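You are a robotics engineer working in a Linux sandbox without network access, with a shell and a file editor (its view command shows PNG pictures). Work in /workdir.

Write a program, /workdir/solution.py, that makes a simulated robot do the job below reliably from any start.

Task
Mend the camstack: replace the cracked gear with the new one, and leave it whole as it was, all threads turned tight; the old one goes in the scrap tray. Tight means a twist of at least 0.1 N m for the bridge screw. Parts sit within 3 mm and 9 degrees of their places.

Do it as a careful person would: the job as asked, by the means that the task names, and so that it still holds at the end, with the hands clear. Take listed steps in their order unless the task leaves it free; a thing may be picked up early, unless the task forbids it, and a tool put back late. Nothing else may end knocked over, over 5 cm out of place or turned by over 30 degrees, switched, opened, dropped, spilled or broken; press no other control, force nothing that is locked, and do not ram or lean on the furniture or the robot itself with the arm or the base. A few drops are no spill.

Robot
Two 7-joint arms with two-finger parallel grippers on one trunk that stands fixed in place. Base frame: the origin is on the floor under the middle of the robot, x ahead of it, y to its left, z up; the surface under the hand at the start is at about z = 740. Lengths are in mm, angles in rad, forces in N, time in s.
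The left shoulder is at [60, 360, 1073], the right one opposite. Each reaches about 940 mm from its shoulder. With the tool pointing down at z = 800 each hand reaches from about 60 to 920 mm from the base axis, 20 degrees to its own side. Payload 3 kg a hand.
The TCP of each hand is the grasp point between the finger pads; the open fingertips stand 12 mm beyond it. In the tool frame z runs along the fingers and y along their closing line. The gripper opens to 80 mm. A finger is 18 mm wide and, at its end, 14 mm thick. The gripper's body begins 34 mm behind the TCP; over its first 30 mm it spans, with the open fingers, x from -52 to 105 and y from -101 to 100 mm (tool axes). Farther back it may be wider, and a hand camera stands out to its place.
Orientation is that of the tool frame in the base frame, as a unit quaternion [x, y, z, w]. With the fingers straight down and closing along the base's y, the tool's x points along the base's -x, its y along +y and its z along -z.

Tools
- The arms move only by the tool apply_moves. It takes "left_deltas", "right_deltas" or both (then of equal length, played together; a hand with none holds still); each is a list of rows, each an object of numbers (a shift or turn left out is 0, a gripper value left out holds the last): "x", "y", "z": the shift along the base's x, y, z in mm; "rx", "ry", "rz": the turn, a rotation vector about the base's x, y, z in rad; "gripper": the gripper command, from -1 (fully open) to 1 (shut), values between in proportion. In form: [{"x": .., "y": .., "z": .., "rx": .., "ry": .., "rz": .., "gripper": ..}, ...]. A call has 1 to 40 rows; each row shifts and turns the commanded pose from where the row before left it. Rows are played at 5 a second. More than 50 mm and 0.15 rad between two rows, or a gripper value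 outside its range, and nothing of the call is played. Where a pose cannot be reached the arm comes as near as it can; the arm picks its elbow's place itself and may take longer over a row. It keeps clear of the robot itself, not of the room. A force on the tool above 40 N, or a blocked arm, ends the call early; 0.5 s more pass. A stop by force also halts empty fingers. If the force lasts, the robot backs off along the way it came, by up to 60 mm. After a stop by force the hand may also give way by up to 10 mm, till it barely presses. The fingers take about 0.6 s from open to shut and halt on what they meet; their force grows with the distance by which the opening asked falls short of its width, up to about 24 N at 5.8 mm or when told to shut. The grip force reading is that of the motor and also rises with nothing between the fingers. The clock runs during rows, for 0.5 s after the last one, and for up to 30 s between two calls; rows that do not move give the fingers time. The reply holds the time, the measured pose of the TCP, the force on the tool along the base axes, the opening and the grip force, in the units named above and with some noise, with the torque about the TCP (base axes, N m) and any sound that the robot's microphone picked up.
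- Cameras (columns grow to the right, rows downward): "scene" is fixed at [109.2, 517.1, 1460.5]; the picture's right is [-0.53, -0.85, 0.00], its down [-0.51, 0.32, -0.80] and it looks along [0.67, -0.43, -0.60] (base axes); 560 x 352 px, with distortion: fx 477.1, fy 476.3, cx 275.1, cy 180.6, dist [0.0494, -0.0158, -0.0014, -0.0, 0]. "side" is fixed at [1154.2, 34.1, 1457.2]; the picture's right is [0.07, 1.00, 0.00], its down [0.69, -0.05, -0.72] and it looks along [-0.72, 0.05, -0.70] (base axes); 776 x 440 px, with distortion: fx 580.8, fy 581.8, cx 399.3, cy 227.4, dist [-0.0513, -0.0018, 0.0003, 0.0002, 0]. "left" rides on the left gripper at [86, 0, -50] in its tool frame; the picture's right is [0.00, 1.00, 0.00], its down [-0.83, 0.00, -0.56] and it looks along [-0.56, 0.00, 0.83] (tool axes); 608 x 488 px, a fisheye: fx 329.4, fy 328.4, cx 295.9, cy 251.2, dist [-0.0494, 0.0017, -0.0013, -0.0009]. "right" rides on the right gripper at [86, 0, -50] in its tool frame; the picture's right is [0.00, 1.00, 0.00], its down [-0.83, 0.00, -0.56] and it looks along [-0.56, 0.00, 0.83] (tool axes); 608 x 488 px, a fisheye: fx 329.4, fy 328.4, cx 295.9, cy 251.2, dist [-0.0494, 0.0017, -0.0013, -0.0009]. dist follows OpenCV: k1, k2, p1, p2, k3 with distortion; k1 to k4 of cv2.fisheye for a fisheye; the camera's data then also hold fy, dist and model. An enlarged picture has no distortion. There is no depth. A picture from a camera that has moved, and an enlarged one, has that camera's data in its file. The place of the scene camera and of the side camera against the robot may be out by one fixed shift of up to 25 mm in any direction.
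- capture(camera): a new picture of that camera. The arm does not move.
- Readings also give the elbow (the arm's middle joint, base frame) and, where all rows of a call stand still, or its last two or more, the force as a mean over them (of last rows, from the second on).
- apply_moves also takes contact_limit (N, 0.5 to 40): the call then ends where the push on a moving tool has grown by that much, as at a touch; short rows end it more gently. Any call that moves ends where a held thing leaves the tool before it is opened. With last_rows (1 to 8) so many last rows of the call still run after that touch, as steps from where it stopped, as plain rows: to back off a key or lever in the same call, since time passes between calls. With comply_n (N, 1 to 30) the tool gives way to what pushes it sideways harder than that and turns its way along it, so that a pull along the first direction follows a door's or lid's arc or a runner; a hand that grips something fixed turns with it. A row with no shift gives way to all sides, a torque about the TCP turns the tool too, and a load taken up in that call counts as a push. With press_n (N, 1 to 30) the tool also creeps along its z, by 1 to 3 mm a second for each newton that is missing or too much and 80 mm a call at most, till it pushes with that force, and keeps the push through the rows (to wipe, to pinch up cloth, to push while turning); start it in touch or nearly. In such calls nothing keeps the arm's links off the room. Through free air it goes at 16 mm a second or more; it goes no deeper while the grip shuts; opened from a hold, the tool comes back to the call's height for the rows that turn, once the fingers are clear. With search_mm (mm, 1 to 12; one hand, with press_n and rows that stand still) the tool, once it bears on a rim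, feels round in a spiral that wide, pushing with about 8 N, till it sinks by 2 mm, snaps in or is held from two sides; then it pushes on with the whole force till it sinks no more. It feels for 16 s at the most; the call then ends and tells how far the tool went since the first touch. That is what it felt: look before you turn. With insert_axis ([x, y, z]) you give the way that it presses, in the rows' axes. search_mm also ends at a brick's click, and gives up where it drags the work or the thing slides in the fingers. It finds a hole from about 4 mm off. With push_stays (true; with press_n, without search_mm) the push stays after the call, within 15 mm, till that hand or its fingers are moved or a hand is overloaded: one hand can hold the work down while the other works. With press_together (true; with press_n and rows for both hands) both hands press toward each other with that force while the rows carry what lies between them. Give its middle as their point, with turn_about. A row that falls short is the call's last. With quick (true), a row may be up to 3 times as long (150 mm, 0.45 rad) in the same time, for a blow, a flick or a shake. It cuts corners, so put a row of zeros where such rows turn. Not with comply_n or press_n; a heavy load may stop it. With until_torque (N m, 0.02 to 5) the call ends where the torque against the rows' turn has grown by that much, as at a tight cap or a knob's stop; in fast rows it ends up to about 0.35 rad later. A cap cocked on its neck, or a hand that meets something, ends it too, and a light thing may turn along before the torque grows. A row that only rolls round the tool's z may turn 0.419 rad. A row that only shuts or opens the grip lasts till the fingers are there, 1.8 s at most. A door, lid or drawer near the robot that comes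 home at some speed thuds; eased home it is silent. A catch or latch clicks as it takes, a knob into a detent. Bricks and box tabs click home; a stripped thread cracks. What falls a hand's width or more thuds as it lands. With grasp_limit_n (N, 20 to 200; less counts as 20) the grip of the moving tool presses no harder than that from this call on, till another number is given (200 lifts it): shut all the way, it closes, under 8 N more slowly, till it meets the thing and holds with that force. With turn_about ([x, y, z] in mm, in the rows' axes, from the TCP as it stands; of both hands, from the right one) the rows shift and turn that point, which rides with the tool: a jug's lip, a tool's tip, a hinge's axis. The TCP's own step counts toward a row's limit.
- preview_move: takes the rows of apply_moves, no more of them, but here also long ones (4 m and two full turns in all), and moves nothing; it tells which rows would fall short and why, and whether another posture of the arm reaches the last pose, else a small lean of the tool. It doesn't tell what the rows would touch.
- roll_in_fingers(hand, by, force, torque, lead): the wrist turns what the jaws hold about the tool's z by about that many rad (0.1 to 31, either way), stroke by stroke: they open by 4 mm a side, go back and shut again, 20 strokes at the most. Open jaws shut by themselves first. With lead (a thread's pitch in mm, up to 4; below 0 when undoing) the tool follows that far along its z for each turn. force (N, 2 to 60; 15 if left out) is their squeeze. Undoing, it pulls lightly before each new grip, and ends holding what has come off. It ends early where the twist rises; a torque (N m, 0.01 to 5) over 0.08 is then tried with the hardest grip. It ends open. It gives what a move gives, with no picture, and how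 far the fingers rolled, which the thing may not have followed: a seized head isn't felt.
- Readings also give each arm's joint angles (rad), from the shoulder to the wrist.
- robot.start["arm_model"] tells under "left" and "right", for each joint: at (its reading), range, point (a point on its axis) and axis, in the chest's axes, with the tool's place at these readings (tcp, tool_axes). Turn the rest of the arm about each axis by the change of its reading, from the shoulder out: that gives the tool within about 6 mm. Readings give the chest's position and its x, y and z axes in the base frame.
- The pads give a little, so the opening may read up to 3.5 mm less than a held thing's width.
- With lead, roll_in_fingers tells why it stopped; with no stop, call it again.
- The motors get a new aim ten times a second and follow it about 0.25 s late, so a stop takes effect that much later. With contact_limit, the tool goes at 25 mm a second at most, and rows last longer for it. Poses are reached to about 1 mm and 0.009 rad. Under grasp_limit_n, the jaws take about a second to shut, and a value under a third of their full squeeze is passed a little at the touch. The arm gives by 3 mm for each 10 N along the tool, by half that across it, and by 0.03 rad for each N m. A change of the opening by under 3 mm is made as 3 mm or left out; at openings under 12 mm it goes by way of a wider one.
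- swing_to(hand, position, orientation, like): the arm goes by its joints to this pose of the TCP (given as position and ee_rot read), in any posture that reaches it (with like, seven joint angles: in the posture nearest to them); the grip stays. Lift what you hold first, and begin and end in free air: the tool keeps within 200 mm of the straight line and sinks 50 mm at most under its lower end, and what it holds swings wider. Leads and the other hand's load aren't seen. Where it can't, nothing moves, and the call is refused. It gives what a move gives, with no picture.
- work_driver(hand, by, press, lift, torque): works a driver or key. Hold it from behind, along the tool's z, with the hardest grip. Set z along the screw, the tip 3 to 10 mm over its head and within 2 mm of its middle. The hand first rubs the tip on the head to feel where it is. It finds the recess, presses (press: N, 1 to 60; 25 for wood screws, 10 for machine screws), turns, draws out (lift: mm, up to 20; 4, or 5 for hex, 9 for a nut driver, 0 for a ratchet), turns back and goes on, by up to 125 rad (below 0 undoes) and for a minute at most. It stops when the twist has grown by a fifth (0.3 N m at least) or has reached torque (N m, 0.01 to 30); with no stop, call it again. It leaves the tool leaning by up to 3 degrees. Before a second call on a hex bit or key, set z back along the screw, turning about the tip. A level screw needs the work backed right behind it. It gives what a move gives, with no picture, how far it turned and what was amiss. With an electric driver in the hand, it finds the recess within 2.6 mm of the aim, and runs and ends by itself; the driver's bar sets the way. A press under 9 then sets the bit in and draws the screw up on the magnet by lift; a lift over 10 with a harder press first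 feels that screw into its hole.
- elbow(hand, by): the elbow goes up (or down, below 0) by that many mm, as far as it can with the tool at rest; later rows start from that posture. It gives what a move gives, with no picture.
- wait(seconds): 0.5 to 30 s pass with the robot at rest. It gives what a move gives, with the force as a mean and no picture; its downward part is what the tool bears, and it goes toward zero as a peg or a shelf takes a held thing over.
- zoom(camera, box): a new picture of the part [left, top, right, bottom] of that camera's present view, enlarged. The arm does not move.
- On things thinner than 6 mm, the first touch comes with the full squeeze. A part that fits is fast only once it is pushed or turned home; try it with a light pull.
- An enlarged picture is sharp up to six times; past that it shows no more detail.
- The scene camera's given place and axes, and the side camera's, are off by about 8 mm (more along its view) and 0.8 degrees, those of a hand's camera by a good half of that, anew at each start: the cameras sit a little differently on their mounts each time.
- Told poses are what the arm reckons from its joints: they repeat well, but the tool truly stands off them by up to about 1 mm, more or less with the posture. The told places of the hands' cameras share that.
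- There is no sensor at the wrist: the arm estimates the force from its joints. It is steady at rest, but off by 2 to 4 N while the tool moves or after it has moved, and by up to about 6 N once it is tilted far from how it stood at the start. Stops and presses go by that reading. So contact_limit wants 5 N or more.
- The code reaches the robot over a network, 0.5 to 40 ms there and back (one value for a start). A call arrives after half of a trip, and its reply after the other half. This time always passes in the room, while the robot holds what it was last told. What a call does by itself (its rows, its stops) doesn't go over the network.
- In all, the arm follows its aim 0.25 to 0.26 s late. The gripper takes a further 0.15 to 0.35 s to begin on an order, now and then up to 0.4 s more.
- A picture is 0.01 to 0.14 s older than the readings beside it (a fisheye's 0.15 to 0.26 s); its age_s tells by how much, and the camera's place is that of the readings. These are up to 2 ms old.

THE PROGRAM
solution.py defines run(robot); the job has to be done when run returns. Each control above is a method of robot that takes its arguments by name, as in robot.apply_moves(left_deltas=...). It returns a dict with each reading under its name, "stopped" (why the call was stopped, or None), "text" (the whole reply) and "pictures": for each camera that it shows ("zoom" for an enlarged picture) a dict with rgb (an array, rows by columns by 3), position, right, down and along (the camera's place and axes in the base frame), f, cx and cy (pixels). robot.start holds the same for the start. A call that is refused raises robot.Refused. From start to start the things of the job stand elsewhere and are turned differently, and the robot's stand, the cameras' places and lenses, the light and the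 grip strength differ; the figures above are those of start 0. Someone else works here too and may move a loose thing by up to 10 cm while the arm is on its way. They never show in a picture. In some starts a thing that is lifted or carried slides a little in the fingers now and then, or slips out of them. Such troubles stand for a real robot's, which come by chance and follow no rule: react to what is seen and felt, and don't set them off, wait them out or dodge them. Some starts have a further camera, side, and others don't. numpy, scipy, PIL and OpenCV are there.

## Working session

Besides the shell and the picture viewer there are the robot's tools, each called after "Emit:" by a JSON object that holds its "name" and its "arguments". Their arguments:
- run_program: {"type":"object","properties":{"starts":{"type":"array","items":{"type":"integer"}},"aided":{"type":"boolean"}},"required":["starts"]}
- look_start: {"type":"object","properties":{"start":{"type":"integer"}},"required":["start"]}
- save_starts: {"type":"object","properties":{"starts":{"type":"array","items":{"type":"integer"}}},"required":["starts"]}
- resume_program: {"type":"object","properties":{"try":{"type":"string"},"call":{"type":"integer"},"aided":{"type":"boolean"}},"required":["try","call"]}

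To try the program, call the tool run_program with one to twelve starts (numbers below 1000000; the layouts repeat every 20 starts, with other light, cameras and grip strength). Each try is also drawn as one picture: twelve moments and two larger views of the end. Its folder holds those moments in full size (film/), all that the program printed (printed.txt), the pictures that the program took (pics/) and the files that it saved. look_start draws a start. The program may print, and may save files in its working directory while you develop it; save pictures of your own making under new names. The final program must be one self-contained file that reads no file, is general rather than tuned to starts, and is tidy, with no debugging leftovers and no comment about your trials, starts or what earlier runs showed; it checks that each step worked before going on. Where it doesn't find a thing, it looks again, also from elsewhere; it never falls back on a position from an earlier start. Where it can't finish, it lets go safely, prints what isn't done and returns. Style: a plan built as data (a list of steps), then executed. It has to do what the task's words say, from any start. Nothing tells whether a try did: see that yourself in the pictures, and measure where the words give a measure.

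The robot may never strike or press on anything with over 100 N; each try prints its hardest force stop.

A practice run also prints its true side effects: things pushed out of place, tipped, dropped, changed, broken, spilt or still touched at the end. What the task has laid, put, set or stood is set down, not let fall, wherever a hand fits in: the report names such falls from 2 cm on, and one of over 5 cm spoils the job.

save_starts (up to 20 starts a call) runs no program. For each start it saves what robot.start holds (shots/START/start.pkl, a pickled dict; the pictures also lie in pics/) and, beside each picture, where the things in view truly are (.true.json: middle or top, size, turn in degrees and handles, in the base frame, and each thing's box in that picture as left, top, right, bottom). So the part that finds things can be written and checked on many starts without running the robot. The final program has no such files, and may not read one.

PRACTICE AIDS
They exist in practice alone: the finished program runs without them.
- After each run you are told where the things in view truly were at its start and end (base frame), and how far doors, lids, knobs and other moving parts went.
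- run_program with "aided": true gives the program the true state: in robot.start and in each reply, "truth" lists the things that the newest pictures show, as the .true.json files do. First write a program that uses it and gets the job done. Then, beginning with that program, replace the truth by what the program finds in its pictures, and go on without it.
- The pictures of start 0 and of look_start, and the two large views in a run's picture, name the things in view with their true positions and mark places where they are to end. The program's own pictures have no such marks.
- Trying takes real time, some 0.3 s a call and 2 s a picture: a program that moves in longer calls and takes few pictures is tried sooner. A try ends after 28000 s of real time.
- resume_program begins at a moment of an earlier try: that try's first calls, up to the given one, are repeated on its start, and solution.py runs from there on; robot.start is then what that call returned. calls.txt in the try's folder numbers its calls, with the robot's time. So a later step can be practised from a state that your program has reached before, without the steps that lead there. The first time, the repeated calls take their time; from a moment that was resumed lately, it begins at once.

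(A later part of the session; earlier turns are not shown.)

View /workdir/v/a.png

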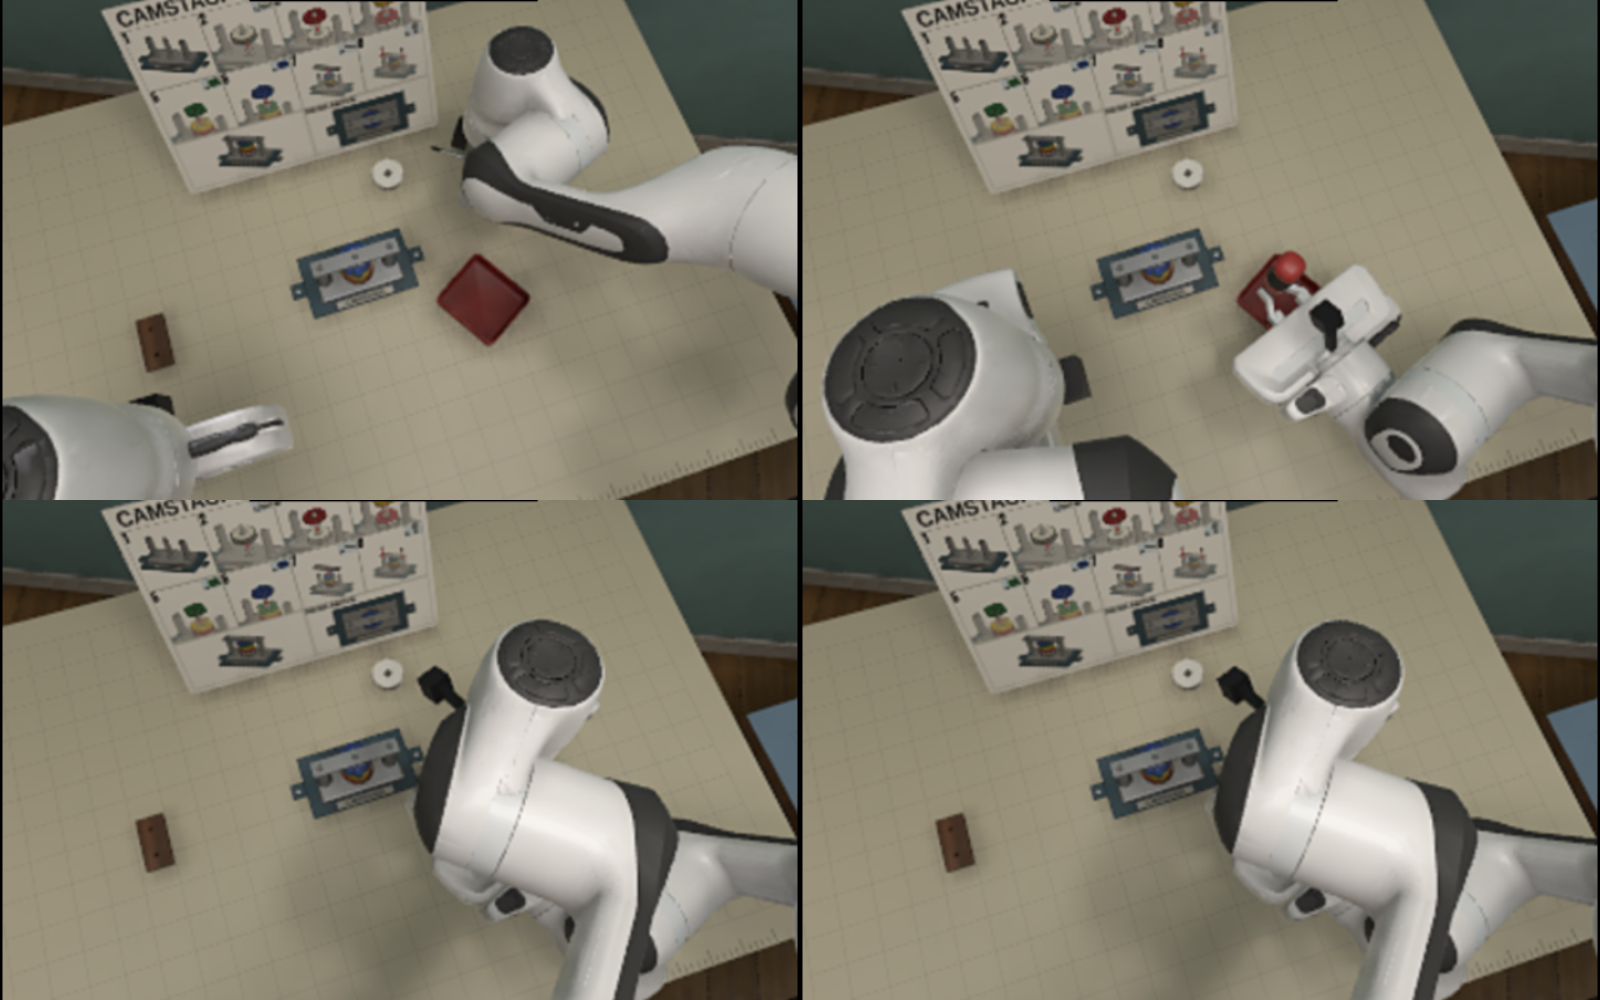

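```bash
cd /workdir; wc -l src/*.py dev/*.py; cat dev/mk.sh
```

```text
   94 src/a_head.py
  195 src/b_shapes.py
  197 src/c_view.py
  170 src/d_hand.py
  258 src/e_worker.py
  314 src/f_job.py
   31 dev/collect.py
   74 dev/dbg.py
   64 dev/lib0.py
   12 dev/mont.py
   36 dev/off.py
   23 dev/p.py
   39 dev/p2.py
   20 dev/t1.py
   26 dev/t2.py
   27 dev/t3.py
   18 dev/t4.py
    1 dev/x.py
 1599 total
#!/bin/bash
# mk.sh [clean | extra.py ...] : build solution.py
cd /workdir
if [ "$1" = clean ]; then cat src/*.py > solution.py; else cat src/*.py dev/dbg.py "$@" > solution.py; fi
python3 -m pyflakes solution.py 2>/dev/null | head; python3 -c "
import os; os.chdir('/tmp'); exec(open('/workdir/solution.py').read())"
```

```bash
cd /workdir; cat src/a_head.py src/b_shapes.py
```

```text
"""Mend the camstack: swap its cracked gear for the new one and screw it together again.

The left hand does the assembly and turns the screws. The right hand fetches the
screwdriver and moves whatever lies beyond the left hand's reach. Things are found by
matching their edges in the pictures of the hand cameras, which are first calibrated on the
camstack itself. Lengths are in mm, angles in rad, and a pose is a 4 x 4 matrix.
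"""
from copy import copy
from dataclasses import dataclass, field
from itertools import product
from math import atan2, ceil, cos, hypot, pi, radians, sin

import cv2
import numpy as np
from scipy.optimize import least_squares
from scipy.spatial.transform import Rotation


class Failed(Exception):
    """A step could not be done."""


# ---------------------------------------------------------------- geometry

UP = np.array([0.0, 0.0, 1.0])
FINGERS_DOWN = np.diag([-1.0, 1.0, -1.0, 1.0])


def pose(position=(0, 0, 0), turn=(0, 0, 0)):
    """The pose with this position and rotation vector."""
    result = np.eye(4)
    result[:3, :3] = Rotation.from_rotvec(turn).as_matrix()
    result[:3, 3] = position
    return result


def flat_pose(position, yaw=0.0):
    return pose(position, (0, 0, yaw))


def tool_pose(position, yaw, lean=(0, 0)):
    """Fingers down, turned by yaw, then leaning along the level vector lean by its length."""
    return pose(position, (lean[1], -lean[0], 0)) @ flat_pose((0, 0, 0), yaw) @ FINGERS_DOWN


def yaw_and_lean(tool):
    """The inverse of tool_pose."""
    along = tool[:3, 2]
    level = hypot(along[0], along[1])
    lean = along[:2] * atan2(level, -along[2]) / max(level, 1e-9)
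    return yaw_of(pose(turn=(-lean[1], lean[0], 0)) @ tool @ FINGERS_DOWN), lean


def yaw_of(frame):
    return atan2(frame[1, 0], frame[0, 0])


def inverse(frame):
    return np.linalg.inv(frame)


def carry(frame, points):
    """Points given in a frame, in the axes that the frame is given in."""
    return np.asarray(points, float) @ frame[:3, :3].T + frame[:3, 3]


def shifted(frame, by):
    return pose(by) @ frame


def at_height(frame, z):
    return shifted(frame, UP * (z - frame[2, 3]))


def turn_between(first, second):
    return Rotation.from_matrix(second[:3, :3] @ first[:3, :3].T).as_rotvec()


def heading(angle):
    return np.array([cos(angle), sin(angle)])


def wrap(angle, period=2 * pi):
    return (angle + period / 2) % period - period / 2


def norm(vectors):
    return np.linalg.norm(vectors, axis=-1)


def unit(vectors):
    return vectors / np.maximum(norm(vectors), 1e-9)[..., None]


# ---------------------------------------------------------------- what the things look like

# Colours as logarithms against the mat's: (red - green, blue - green), and a range of brightness.
COLOURS = {
    "mat": ((-0.01, 0.0), (-0.6, 0.3)),
    "white": ((-0.02, 0.09), (-0.25, 0.6)),
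    "steel": ((-0.06, 0.12), (-0.9, 0.3)),
    "black": ((0.0, 0.07), (-2.5, -0.75)),
    "teal": ((-0.22, 0.19), (-1.4, -0.4)),
    "red": ((0.6, 0.09), (-1.6, 0.0)),
    "orange": ((0.28, -0.25), (-1.2, 0.2)),
    "yellow": ((0.1, -0.55), (-1.0, 0.2)),
    "green": ((-0.35, -0.15), (-1.4, 0.0)),
    "blue": ((-0.22, 0.58), (-1.4, 0.0)),
    "wood": ((0.33, -0.1), (-1.4, -0.4)),
}
ALWAYS, NEAR_SIDE, FAR_SIDE = 0, 1, -1


@dataclass(eq=False)
class Shape:
    """A thing in its own frame.

    Each row of edges holds a point, the edge's direction, and the side from which it is seen (or
    zeros). Each row of profile holds x, radius and direction of a body that is round about the x
    axis. patches are points of known colour and solids are boxes (low corner, high corner).
    """
    name: str
    edges: np.ndarray
    patches: dict
    solids: list
    grain: float                # the smallest detail that can be trusted
    period: float = 2 * pi      # it looks the same when turned by this
    yaw_step: float = 0.17      # its colours tell its yaw to about this
    profile: np.ndarray = None
    lying: np.ndarray = field(default_factory=pose)   # its pose on the table

    @property
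    def corners(self):
        return np.array([(x, y, z) for low, high in self.solids
                         for x in (low[0], high[0]) for y in (low[1], high[1]) for z in (low[2], high[2])], float)

    def seen_from(self, eye):
        """The points and directions of the edges that show to an eye in the thing's frame."""
        edges = self.edges if self.profile is None else np.vstack([self.edges, contour(self.profile, eye)])
        points, along, facing = np.split(edges, 3, axis=1)
        rays = eye - points
        seen = (facing * rays).sum(axis=1) >= 0
        for low, high in self.solids:
            ends = np.array([np.add(low, 1.0) - points, np.subtract(high, 1.0) - points]) / (rays + 1e-9)
            enters, leaves = ends.min(axis=0).max(axis=1), ends.max(axis=0).min(axis=1)
            seen &= (enters > leaves) | (enters < 0)
        return points[seen], along[seen]


def contour(profile, eye):
    """Edge rows for the outline that a round body shows to an eye."""
    x, radius, dx, dr = np.split(profile, 4, axis=1)
    axis, toward = np.array([1.0, 0, 0]), unit(eye * (0, 1, 1))
    cosine = (radius + dr / dx * (eye[0] - x)) / (eye @ toward)
    sine = np.sqrt(np.maximum(1 - cosine ** 2, 0))
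    rows = []
    for side in (1, -1):
        outward = cosine * toward + side * sine * np.cross(axis, toward)
        points = x * axis + radius * outward
        along = unit(np.cross(dx * outward - dr * axis, eye - points))
        rows.append(np.c_[points, along, 0 * points][sine[:, 0] > 0])
    return np.vstack(rows)


def spread(corners, spacing):
    """Evenly spaced points along an open polyline, with its direction at each."""
    corners = np.array(corners, float)
    sides = np.diff(corners, axis=0)
    run = np.r_[0, np.cumsum(norm(sides))]
    count = max(1, round(run[-1] / spacing))
    stations = (np.arange(count) + 0.5) * run[-1] / count
    side = np.searchsorted(run, stations) - 1
    return corners[side] + unit(sides[side]) * (stations - run[side])[:, None], unit(sides[side])


def line(corners, spacing, seen=ALWAYS):
    """Edge rows of a polyline that runs anticlockwise round the thing."""
    points, along = spread(corners, spacing)
    return np.c_[points, along, seen * np.cross(along, UP)]


def turned(corners, spacing):
    """Profile rows of a polyline of (x, radius)."""
    points = spread(corners, spacing)[0]
    return np.c_[points, unit(np.gradient(points, axis=0))]


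def band(x, radius, spacing):
    """Edge rows of a border between two colours that runs round the x axis."""
    rows = line(ring(radius, x), spacing, NEAR_SIDE)
    return np.roll(rows.reshape(-1, 3, 3), 1, axis=2).reshape(-1, 9)


def rectangle(x, y, z):
    """A closed polyline round the ranges x and y; a single number stands for plus and minus."""
    (x0, x1), (y0, y1) = [v if isinstance(v, tuple) else (-v, v) for v in (x, y)]
    return [(x0, y0, z), (x1, y0, z), (x1, y1, z), (x0, y1, z), (x0, y0, z)]


def ring(radius, z, count=48):
    """A closed polyline; radius is a number or a function of the angle."""
    angles = np.linspace(0, 2 * pi, count + 1)
    radii = radius(angles) if callable(radius) else radius
    return np.c_[radii * np.cos(angles), radii * np.sin(angles), np.full(count + 1, z)]


def box(x, y, z):
    return tuple(zip(*[v if isinstance(v, tuple) else (-v, v) for v in (x, y, z)]))


def lobes(count, top, foot, inner, outer, phase=0.0):
    """The radius of a toothed disc; top and foot are a tooth's half widths in degrees."""
    return lambda angles: np.interp(np.degrees(abs(wrap(angles - radians(phase), 2 * pi / count))),
                                    (top, foot), (outer, inner))


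def disc(name, colour, radius, height):
    """A cam or gear with its chamfered square hole."""
    outline = ring(radius, height, 720)
    edges = [line(outline, 0.9), line(rectangle(6.25, 6.25, height), 0.6),
             line(rectangle(5.3, 5.3, height - 1), 0.6, FAR_SIDE)]
    patches = {colour: np.vstack([ring(19, height, 10)[1:], ring(10.5, height, 4)[1:]]), "mat": ring(42, 0, 12)[1:]}
    return Shape(name, np.vstack(edges), patches, [box(26, 26, (0, height))], 0.3, pi / 2, pi / 2)


CAM_HEIGHT, GEAR_HEIGHT = 11.0, 14.0
CAMS = [disc("blue cam", "blue", lambda a: 23.2 + 1.8 * np.cos(8 * a), CAM_HEIGHT),
        disc("green cam", "green", lobes(4, 6.5, 17.5, 21.4, 25), CAM_HEIGHT),
        disc("yellow cam", "yellow", lambda a: 21.4 + 3.6 * abs(np.cos(2 * a)), CAM_HEIGHT),
        disc("red cam", "red", lobes(12, 4.9, 10.1, 21.4, 25), CAM_HEIGHT)]
NEW_GEAR = disc("new gear", "white", lobes(32, 1.4, 4.2, 23.2, 26, 4.2), GEAR_HEIGHT)
OLD_GEAR = disc("cracked gear", "orange", lobes(32, 1.4, 4.2, 23.2, 26, 4.2), GEAR_HEIGHT)

# In the camstack's frame x points away from its label, y along the bridge, z up from the table.
GEAR_SEAT, BRIDGE_SEAT, BRIDGE_HEIGHT, SCREW_Y, HEAD_HEIGHT = 24.0, 83.0, 8.0, 52.0, 4.0
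BRIDGE_TOP = BRIDGE_SEAT + BRIDGE_HEIGHT


def bridge_edges(z):
    return np.vstack([line(rectangle(11, 64, z + BRIDGE_HEIGHT), 2), line(rectangle(11, 64, z), 3, NEAR_SIDE),
                      line(ring(3.3, z + BRIDGE_HEIGHT), 1)])


CAMSTACK = Shape("camstack",
                 np.vstack([line(rectangle(48.3, 85, 6.3), 4, FAR_SIDE), line(rectangle(48.3, 85, 0), 4, NEAR_SIDE),
                            line(rectangle((-45.4, -33.8), 45.1, 8.4), 2), bridge_edges(BRIDGE_SEAT)]),
                 {"teal": [(x, y, 6) for x in (-38, 0, 38) for y in (-77, 77)] + [(-38, y, 6) for y in (-58, 58)],
                  "mat": [(-58, y, 0) for y in (-70, -25, 25, 70)] + [(x, y, 0) for x in (-32, 32) for y in (-96, 96)],
                  "blue": [(x, 0, 82) for x in (-17, 17)]},
                 [box(48.3, 85, (0, 6.3)), box(13, 106, (0, 6)), box(33, 70, (0, GEAR_SEAT)),
                  box(25, 25, (0, BRIDGE_SEAT)), box(11, 64, (0, BRIDGE_TOP))], 0.5)
BRIDGE = Shape("bridge", bridge_edges(0),
               {"steel": [(x, y, 8) for x in (-6, 6) for y in (-59, -36, -15, 15, 36, 59)],
                "mat": [(x, y, 0) for x in (-23, 23) for y in (-50, 0, 50)] + [(0, -76, 0), (0, 76, 0)]},
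               [box(11, 64, (0, BRIDGE_HEIGHT))], 0.4, pi)

# The screwdriver points along its x axis, and lies on its handle with the tip down.
DRIVER_END = 102.0
HANDLE = [(-102, 2), (-101, 7.5), (-98, 12), (-93, 15), (-86, 16), (-48, 16), (-38, 15.3), (-23, 12.5), (-16, 12),
          (-7, 12.8), (-2, 11.8), (0.6, 9), (1.5, 4)]
BIT = [(88, 2.8), (97.5, 2.8), (100, 2), (102, 0.3)]
DRIVER = Shape("screwdriver", np.vstack([band(-23.3, 12.5, 2), band(88, 2.8, 1.5)]),
               {"black": [(x, y, 8) for x in (-75, -55, -35) for y in (-5, 5)],
                "red": [(x, y, 6) for x in (-96, -15, -5) for y in (-5, 5)],
                "mat": [(x, y, -15) for x in (-75, -10, 30) for y in (-32, 32)]},
               [box((-102, 1.5), 17, 16), box((1.5, 102), 3, 3)], 1.0, yaw_step=0.12,
               profile=np.vstack([turned(HANDLE, 1.8), turned([(10, 2.8), (88, 2.8)], 8), turned(BIT, 1.5)]),
               lying=pose((0, 0, 13.5), (0, 0.07, 0)))
DRIVER_TIP = Shape("tip of the screwdriver", band(88, 2.8, 0.4), {}, [box((60, 102), 3, 3)], 0.25,
                   profile=np.vstack([turned([(60, 2.8), (88, 2.8)], 2), turned(BIT, 0.6)]))

TRAY_FLOOR, TRAY_RIM = 4.0, 28.0
TRAY = Shape("scrap tray", np.vstack([line(rectangle(55, 50, TRAY_RIM - 1), 4, FAR_SIDE),
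                                      line(rectangle(52, 47, TRAY_RIM - 1), 4, NEAR_SIDE)]),
             {"red": spread(rectangle(47, 42, TRAY_RIM), 22)[0], "mat": spread(rectangle(72, 67, 10), 35)[0]},
             [box(55, 50, (0, 2))] + [box(55, y, (0, TRAY_RIM)) for y in ((-50, -47), (47, 50))]
             + [box(x, 50, (0, TRAY_RIM)) for x in ((-55, -52), (52, 55))], 1.2, pi, pi)
BLOCK = Shape("screw block", line(rectangle(40, 20, 11), 4),
              {"wood": spread(rectangle(33, 13, 11), 20)[0], "mat": spread(rectangle(53, 33, 5), 30)[0]},
              [box(40, 20, (0, 11))], 1.0, pi)

# The leaflet stands on its lower edge and leans back along its x axis.
LEAFLET = Shape("leaflet", line([(100, 210, 198), (0, 210, 0), (0, -210, 0), (100, -210, 198)], 8),
                {"white": [(6, y, 12) for y in range(-195, 196, 39)]
                          + [(z / 2, y, z) for y in (-202, 202) for z in (30, 60, 90)],
                 "mat": [(-9, y, 0) for y in range(-195, 196, 39)] + [(x, y, 0) for x in (5, 30) for y in (-222, 222)]},
                [box((z / 2 - 5, 193), 212, (z, z + 22)) for z in range(0, 264, 22)], 2.0, yaw_step=0.07)
```

```bash
cd /workdir; cat src/c_view.py src/d_hand.py
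```

```text
# ---------------------------------------------------------------- pictures

class View:
    """A hand camera's picture. error is the camera's true pose in its told frame."""

    def __init__(self, picture, error=np.eye(4)):
        self.picture = picture
        self.rgb = picture.get("rgb")
        self.told = np.eye(4)
        axes = np.column_stack([picture[name] for name in ("right", "down", "along")])
        self.told[:3, :3] = Rotation.from_matrix(axes).as_matrix()
        self.told[:3, 3] = picture["position"]
        self.camera = self.told @ error

    def moved(self, change):
        """The same picture, with the camera moved by change in its own frame."""
        other = copy(self)
        other.camera = self.camera @ change
        return other

    @property
    def eye(self):
        return self.camera[:3, 3]

    def project(self, points):
        """The pixels (column, row) of points in the base frame."""
        local = (np.asarray(points, float) - self.eye) @ self.camera[:3, :3]
        lens = self.picture
        if lens.get("model") == "fisheye":
            radius = np.maximum(norm(local[..., :2]), 1e-9)
            angle = np.minimum(np.arctan2(radius, local[..., 2]), 1.4)
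            scale = angle * np.polyval([*lens["dist"][::-1], 1], angle ** 2) / radius
        else:
            scale = 1 / np.maximum(local[..., 2], 1e-3)
        focal = np.array([lens["f"], lens.get("fy", lens["f"])])
        return local[..., :2] * scale[..., None] * focal + [lens["cx"], lens["cy"]]


def logarithm(rgb):
    return np.log(rgb.astype(np.float32) + 8)


def blurred(image, sigma):
    return cv2.GaussianBlur(image, (0, 0), sigma)


def sample(image, pixels, outside=0.0):
    """The image's values at an array of pixels with two leading axes."""
    return cv2.remap(image, pixels.astype(np.float32), None, cv2.INTER_LINEAR, borderValue=(outside,) * 4)


def grid(xs, ys, z):
    return np.stack(np.broadcast_arrays(np.asarray(xs)[:, None], np.asarray(ys)[None, :], z), axis=-1)


def likeness(view, mat, colour):
    """For each pixel, from 0 to 1, how well it has the named colour; mat is the mat's own."""
    tint, (darkest, brightest) = COLOURS[colour]
    image = blurred(logarithm(view.rgb), 1.0) - mat
    chroma, light = image[..., ::2] - image[..., 1:2], image.mean(axis=2)
    tint = np.array(tint, np.float32)
    strength = np.clip(chroma @ tint / (tint @ tint), 0.8, 1.8)
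    miss = norm(chroma - strength[..., None] * tint) / (0.045 + 0.15 * norm(tint))
    return np.exp(-miss ** 2 - ((light - np.clip(light, darkest, brightest)) / 0.15) ** 2).astype(np.float32)


def colour_score(view, maps, shape, yaw, places):
    """How well the shape's patches agree with the picture at each place of a grid."""
    score = 1.0
    for colour, points in shape.patches.items():
        points = carry(flat_pose((0, 0, 0), yaw) @ shape.lying, points)
        score = score * np.mean([sample(maps[colour], view.project(places + point)) for point in points], axis=0)
    return score ** (1 / len(shape.patches))


def candidates(view, mat, shape, places, yaws, count=3):
    """The poses on a grid of places at which the colours fit best, with their scores."""
    maps = {colour: likeness(view, mat, colour) for colour in shape.patches}
    scores = np.array([blurred(colour_score(view, maps, shape, yaw, places), 0.7) for yaw in yaws])
    found = []
    for _ in range(count):
        turn, i, j = np.unravel_index(scores.argmax(), scores.shape)
        found.append((float(scores[turn, i, j]), flat_pose(places[i, j], yaws[turn]) @ shape.lying))
        scores[:, norm(places - places[i, j]) < 40] = 0
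    return found


def edge_field(view, sigma):
    """Each pixel's edge direction as a doubled angle, of length near 1 on a clear edge."""
    image = blurred(logarithm(view.rgb), sigma)
    slope = (cv2.Sobel(image, -1, 1, 0) + 1j * cv2.Sobel(image, -1, 0, 1)) * sigma / 8
    edges = (slope ** 2).sum(axis=2) / ((abs(slope) ** 2).sum(axis=2) + 0.025 ** 2)
    return np.dstack([edges.real, edges.imag]).astype(np.float32)


def outline(view, shape, place):
    """The shape's visible edge points in its own frame, their pixels, and the edges' normals there."""
    points, along = shape.seen_from(carry(inverse(place), view.eye))
    pixels = view.project(carry(place, points))
    normals = unit(view.project(carry(place, points + 0.1 * along)) - pixels) @ [[0, 1], [-1, 0]]
    return points, pixels, normals


def pixels_per_mm(view, place):
    return view.picture["f"] / norm(place[:3, 3] - view.eye)


def edge_score(edges, pixels, normals):
    doubled = np.c_[normals[:, 0] ** 2 - normals[:, 1] ** 2, 2 * normals[:, 0] * normals[:, 1]]
    return np.einsum("ijk,jk->i", sample(edges, pixels), doubled) / len(normals)


def support(view, shape, place):
    """From 0 to 1, how much of the shape's outline the picture shows at this pose."""
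    _, pixels, normals = outline(view, shape, place)
    edges = edge_field(view, max(1.2, 0.7 * shape.grain * pixels_per_mm(view, place)))
    return float(edge_score(edges, pixels[None], normals)[0])


def search(view, shape, guess, reach, swing, axes=np.eye(3)[:2]):
    """The pose within reach (along two axes) and swing (about z) of guess whose edges fit best."""
    cell = max(2 * shape.grain, reach / 25)
    edges = edge_field(view, max(1.2, 0.6 * cell * pixels_per_mm(view, guess)))
    steps = np.arange(-ceil(reach / cell), ceil(reach / cell) + 1) * cell
    shifts = grid(steps, steps, 0)[..., :2].reshape(-1, 2) @ axes
    count = ceil(swing * abs(shape.corners[:, :2]).max() / cell / 1.3)
    best = (-1.0, guess)
    for yaw in np.linspace(-swing, swing, 2 * count + 1):
        place = guess @ flat_pose((0, 0, 0), yaw)
        points, _, normals = outline(view, shape, place)
        scores = edge_score(edges, view.project(carry(place, points) + shifts[:, None]), normals)
        if scores.max() > best[0]:
            best = (scores.max(), shifted(place, shifts[scores.argmax()]))
    return best[1]


def nearest_edges(view, shape, place, reach):
    """For each edge point of the shape, the clearest edge within reach along its normal."""
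    points, pixels, normals = outline(view, shape, place)
    scale = pixels_per_mm(view, place)
    image = blurred(logarithm(view.rgb), max(1.0, 0.15 * reach * scale))
    offsets = np.linspace(-1, 1, 41) * max(reach * scale, 3.0)
    across = pixels[:, None] + offsets[:, None] * normals[:, None]
    slope = norm(sample(image, across + normals[:, None], np.nan) - sample(image, across - normals[:, None], np.nan))
    slope = np.nan_to_num(slope)
    inner = slope[:, 1:-1]
    peaks = (inner > slope[:, :-2]) & (inner >= slope[:, 2:])
    worth = peaks * np.sqrt(inner) * np.exp(-(offsets[1:-1] / offsets[-1]) ** 2)
    index, rows = worth.argmax(axis=1) + 1, np.arange(len(points))
    before, peak, after = (slope[rows, index + k] for k in (-1, 0, 1))
    fine = np.clip((after - before) / (4 * peak - 2 * before - 2 * after + 1e-9), -0.5, 0.5)
    targets = pixels + (offsets[index] + fine * (offsets[1] - offsets[0]))[:, None] * normals
    weights = (worth.max(axis=1) > 0) * peak / (peak + 0.06) / scale
    return points, targets, normals * weights[:, None]


FLAT = (20, 20, 0, 0, 0, 0.3)
FIXED = (0, 0, 0, 0, 0, 0)


def refine(views, shape, guess, freedom=FLAT, camera_freedom=FIXED, camera_shift=(0, 0, 0), reach=4.0):
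    """Fit a pose, and with camera_freedom the camera's place on its mount, to the pictures' edges.

    The freedoms say how far each shift and turn, in the thing's or the camera's own frame, may
    be off; reach is how far the edges may be off at first, in grains.
    """
    limits = np.array([*freedom, *camera_freedom], float)
    free = limits > 0

    def unpack(values):
        steps = np.zeros(12)
        steps[free] = values * limits[free]
        return guess @ pose(steps[:3], steps[3:6]), pose(steps[6:9], steps[9:])

    def misses(values):
        place, change = unpack(values)
        parts = [((view.moved(change).project(carry(place, points)) - targets) * normals).sum(axis=1)
                 for view, (points, targets, normals) in zip(views, matches)]
        scaled = np.concatenate(parts) / (0.3 * width)
        return np.r_[np.sign(scaled) * np.sqrt(np.log1p(scaled ** 2)), values]

    values = np.r_[FIXED, camera_shift, 0, 0, 0][free] / limits[free]
    for width in np.geomspace(reach, 1.5, 3 + round(reach / 3)) * shape.grain:
        place, change = unpack(values)
        matches = [nearest_edges(view.moved(change), shape, place, width) for view in views]
        values = least_squares(misses, values, method="lm", max_nfev=150).x
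    return unpack(values)


def calibration(views, guess, freedom):
    """The camstack's pose, and the error of the camera that took these pictures of it."""
    places = [refine([view], CAMSTACK, search(view, CAMSTACK, guess, 25, 0.1), (20, 20, 20, 0, 0, 0.3), reach=16)[0]
              for view in views]
    matrix = np.vstack([np.c_[np.eye(3)[:, :2], -view.camera[:3, :3]] for view in views])
    shifts = np.linalg.lstsq(matrix, np.concatenate([(place - guess)[:3, 3] for place in places]), rcond=None)[0]
    guess = flat_pose(guess[:3, 3] + (*shifts[:2], 0), yaw_of(sum(places)))
    return refine(views, CAMSTACK, guess, freedom, (2, 2, 3, 0.002, 0.002, 0.001), shifts[2:], reach=18)
# ---------------------------------------------------------------- the hands

FINGERTIP = 12.3     # beyond the TCP
PALM = 34.0          # behind the TCP
WRIST_BACK = 207.0   # the wrist's centre lies this far behind the TCP ...
WRIST_SIDE = 88.0    # ... and this far beside the tool's axis
ARM_LENGTH = 716.0   # from the shoulder to the wrist's centre, just short of full stretch
YAW_RANGE = radians(155)

HAND_BODY = np.vstack([spread(rectangle(x, y, z), 12)[0] for x, y, z in (
    (30, 100, -PALM), (15, 80, -PALM), (32, 102, -65), (32, 102, -95), ((-52, 0), 20, -45), ((0, 107), 22, -PALM),
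    ((0, 110), 22, -75), (55, 55, -130), (55, 55, -170), (55, 55, -210), (55, 55, -260))])


def fingers(opening):
    """Points on the edges of both fingers, in the tool frame."""
    side = spread([(0, FINGERTIP), (14, FINGERTIP), (15, -6), (26, -20), (27, -PALM)], 5)[0]
    return np.array([(x, sign * (opening / 2 + y), z) for x in (-9, 9) for sign in (-1, 1)
                     for y, z in [(0, FINGERTIP), (14, FINGERTIP), *side]])


class Hand:
    """One arm with its gripper and camera, and what it holds."""

    def __init__(self, robot, name, readings):
        self.robot, self.name, self.readings = robot, name, readings
        self.side = 1 if name == "left" else -1
        self.shoulder = np.add(readings["chest position"], (60, 360 * self.side, 0))
        self.lens = robot.start["pictures"][name]
        self.mount = inverse(self.tool) @ View(self.lens).told
        self.camera_error = np.eye(4)
        self.load = None     # the shape in the fingers,
        self.grip = None     # how it was taken,
        self.held = None     # and its pose in the tool frame

    @property
    def tool(self):
        turn = Rotation.from_quat(self.readings[self.name + "_ee_rot"]).as_rotvec()
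        return pose(self.readings[self.name + "_position"], turn)

    @property
    def width(self):
        return self.readings[self.name + "_grip_width"]

    @property
    def hull(self):
        """Points all over the hand and its load, in the tool frame."""
        load = [carry(self.held, self.load.corners)] if self.load else []
        return np.vstack([HAND_BODY, fingers(self.width), *load])

    def bearing(self, position):
        """The direction from the shoulder to a place."""
        return atan2(position[1] - self.shoulder[1], position[0] - self.shoulder[0])

    def easy_yaw(self, position):
        """The yaw at which the wrist is in the middle of its range."""
        return self.bearing(position) - self.side * pi / 4

    def wrist_angle(self, tool):
        return wrap(yaw_and_lean(tool)[0] - self.easy_yaw(tool[:3, 3]))

    def spare_reach(self, tool):
        wrist = carry(inverse(tool), self.shoulder) + UP * WRIST_BACK
        return ARM_LENGTH - hypot(norm(wrist[:2]) - WRIST_SIDE, wrist[2])

    def reaches(self, tool):
        return self.spare_reach(tool) >= 0 and abs(self.wrist_angle(tool)) <= YAW_RANGE

    def aimed(self, point, probe=(0, 0, 0), turn=0.0):
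        """The pose that brings a point of the tool, probe, to point, as upright as the reach allows."""
        for lean in np.arange(0, 0.5, 0.005):
            tool = tool_pose((0, 0, 0), self.easy_yaw(point) + turn, lean * heading(self.bearing(point)))
            tool = shifted(tool, point - carry(tool, probe))
            if self.spare_reach(tool) >= 0:
                break
        return tool

    def path(self, start, goal, step=45.0):
        """Poses along the straight line; the wrist turns the way that keeps it in its range."""
        ends = [np.r_[tool[:3, 3], self.easy_yaw(tool[:3, 3]) + self.wrist_angle(tool), yaw_and_lean(tool)[1]]
                for tool in (start, goal)]
        change = ends[1] - ends[0]
        count = max(1, ceil(norm(change[:3]) / step), ceil((abs(change[3]) + norm(change[4:])) / 0.14))
        return [tool_pose(p[:3], p[3], p[4:]) for p in np.linspace(*ends, count + 1)]

    def call(self, control, **arguments):
        reply = getattr(self.robot, control)(**arguments)
        self.readings.update(reply)
        return reply

    def play(self, rows, **options):
        return self.call("apply_moves", **{self.name + "_deltas": rows}, **options)

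    def move(self, goal, step=45.0, opening=None, touch=None):
        """Go to goal. With touch (N), stop at a contact. Tells whether the hand got there."""
        path = self.path(self.tool, goal, step)
        rows = [dict(zip(("x", "y", "z", "rx", "ry", "rz"), map(float, (*(b - a)[:3, 3], *turn_between(a, b)))))
                for a, b in zip(path, path[1:])] + ([] if touch else [{}])
        if opening is not None:
            rows[0]["gripper"] = 1 - opening / 40
        for first in range(0, len(rows), 40):
            if self.play(rows[first:first + 40], **({"contact_limit": touch} if touch else {}))["stopped"]:
                return False
        return norm((self.tool - goal)[:3, 3]) < 6 and norm(turn_between(goal, self.tool)) < 0.05

    def open_to(self, opening):
        self.play([{"gripper": 1 - opening / 40}, {}])

    def capture(self):
        return View(self.call("capture", camera=self.name)["pictures"][self.name], self.camera_error)

    def zoom(self, points, margin):
        """An enlarged picture of the points and of margin (mm) around them."""
        axes = dict(zip(("right", "down", "along", "position"), (self.tool @ self.mount)[:3].T))
        whole = View({**self.lens, **axes}, self.camera_error)
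        pixels = whole.project(points)
        low, high = pixels.min(axis=0), pixels.max(axis=0)
        half = (high - low).max() / 2 + margin * self.lens["f"] / norm(points - whole.eye).min()
        if half > 200:
            return self.capture()
        half = max(half, 30)
        centre = np.clip((low + high) / 2, half, np.array(self.lens["rgb"].shape[1::-1]) - half)
        box = [int(v) for v in (*(centre - half), *(centre + half))]
        return View(self.call("zoom", camera=self.name, box=box)["pictures"]["zoom"], self.camera_error)


# ---------------------------------------------------------------- ways to take the things

@dataclass(eq=False)
class Grip:
    """The tool's pose in a thing's frame, what the fingers read on it, and how wide they open for it."""
    tool: np.ndarray
    width: float
    opening: float


def side_grips(height, yaws, pitches, width, opening):
    """Grips on a flat thing. A pitch raises the camera's side, and the fingertips stay off the table."""
    return [Grip(flat_pose((0, 0, 1.8 + FINGERTIP * cos(pitch) + 9 * sin(pitch) if pitch else height), yaw)
                 @ pose(turn=(0, pitch, 0)) @ FINGERS_DOWN, width, opening)
            for pitch in np.radians(pitches) for yaw in np.radians(yaws)]


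def driver_grips(xs, yaws, rolls, width, opening):
    """Grips across the lying screwdriver, drawn back till the fingertips stay off the table."""
    grips = []
    for roll, x, yaw in product(np.radians(rolls), xs, np.radians(yaws)):
        tool = pose((x, 0, 0), (roll, 0, 0)) @ flat_pose((0, 0, 0), yaw) @ FINGERS_DOWN
        lowest = carry(DRIVER.lying @ tool, fingers(opening))[:, 2].min()
        grips.append(Grip(tool @ pose((0, 0, min(0, lowest - 1.2) / cos(roll))), width, opening))
    return grips


def grip_from_behind(height, width):
    """Takes a part that lies too deep on the shaft for the palm: leaning, between the two posts."""
    return Grip(tool_pose((-7, 0, height), pi, (radians(40), 0)), width, width + 5.5)


GEAR_WIDTH, CAM_WIDTH, BRIDGE_WIDTH = 50.8, 48.7, 21.7
ALL_ROUND = range(0, 360, 15)
SHAFT_GRIPS = driver_grips([20], [0], [0], 5, 24) + driver_grips([20], [0], [6, -6, 12, -12, 17, -17], 5, 18)
FITTING_GRIPS = {NEW_GEAR: side_grips(19.5, ALL_ROUND, [0], GEAR_WIDTH, 64),
                 BRIDGE: side_grips(14.2, [-90], [0], BRIDGE_WIDTH, 38),
                 **{cam: side_grips(14.2, [-90], [0], CAM_WIDTH, 62) for cam in CAMS}}
ANY_GRIPS = {DRIVER: SHAFT_GRIPS + driver_grips([-55, -72], [0, 180], [0, 8, -8, 16, -16, 21, -21, 25, -25], 33, 44),
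             BRIDGE: side_grips(14.2, [-90, 90], [0, 15, 30], BRIDGE_WIDTH, 38),
             **{gear: side_grips(19.5, ALL_ROUND, [0, 10, 20, 30, 40], GEAR_WIDTH, 64) for gear in (NEW_GEAR, OLD_GEAR)},
             **{cam: side_grips(14.2, range(0, 360, 90), [0, 15, 30], CAM_WIDTH, 62) for cam in CAMS}}
```

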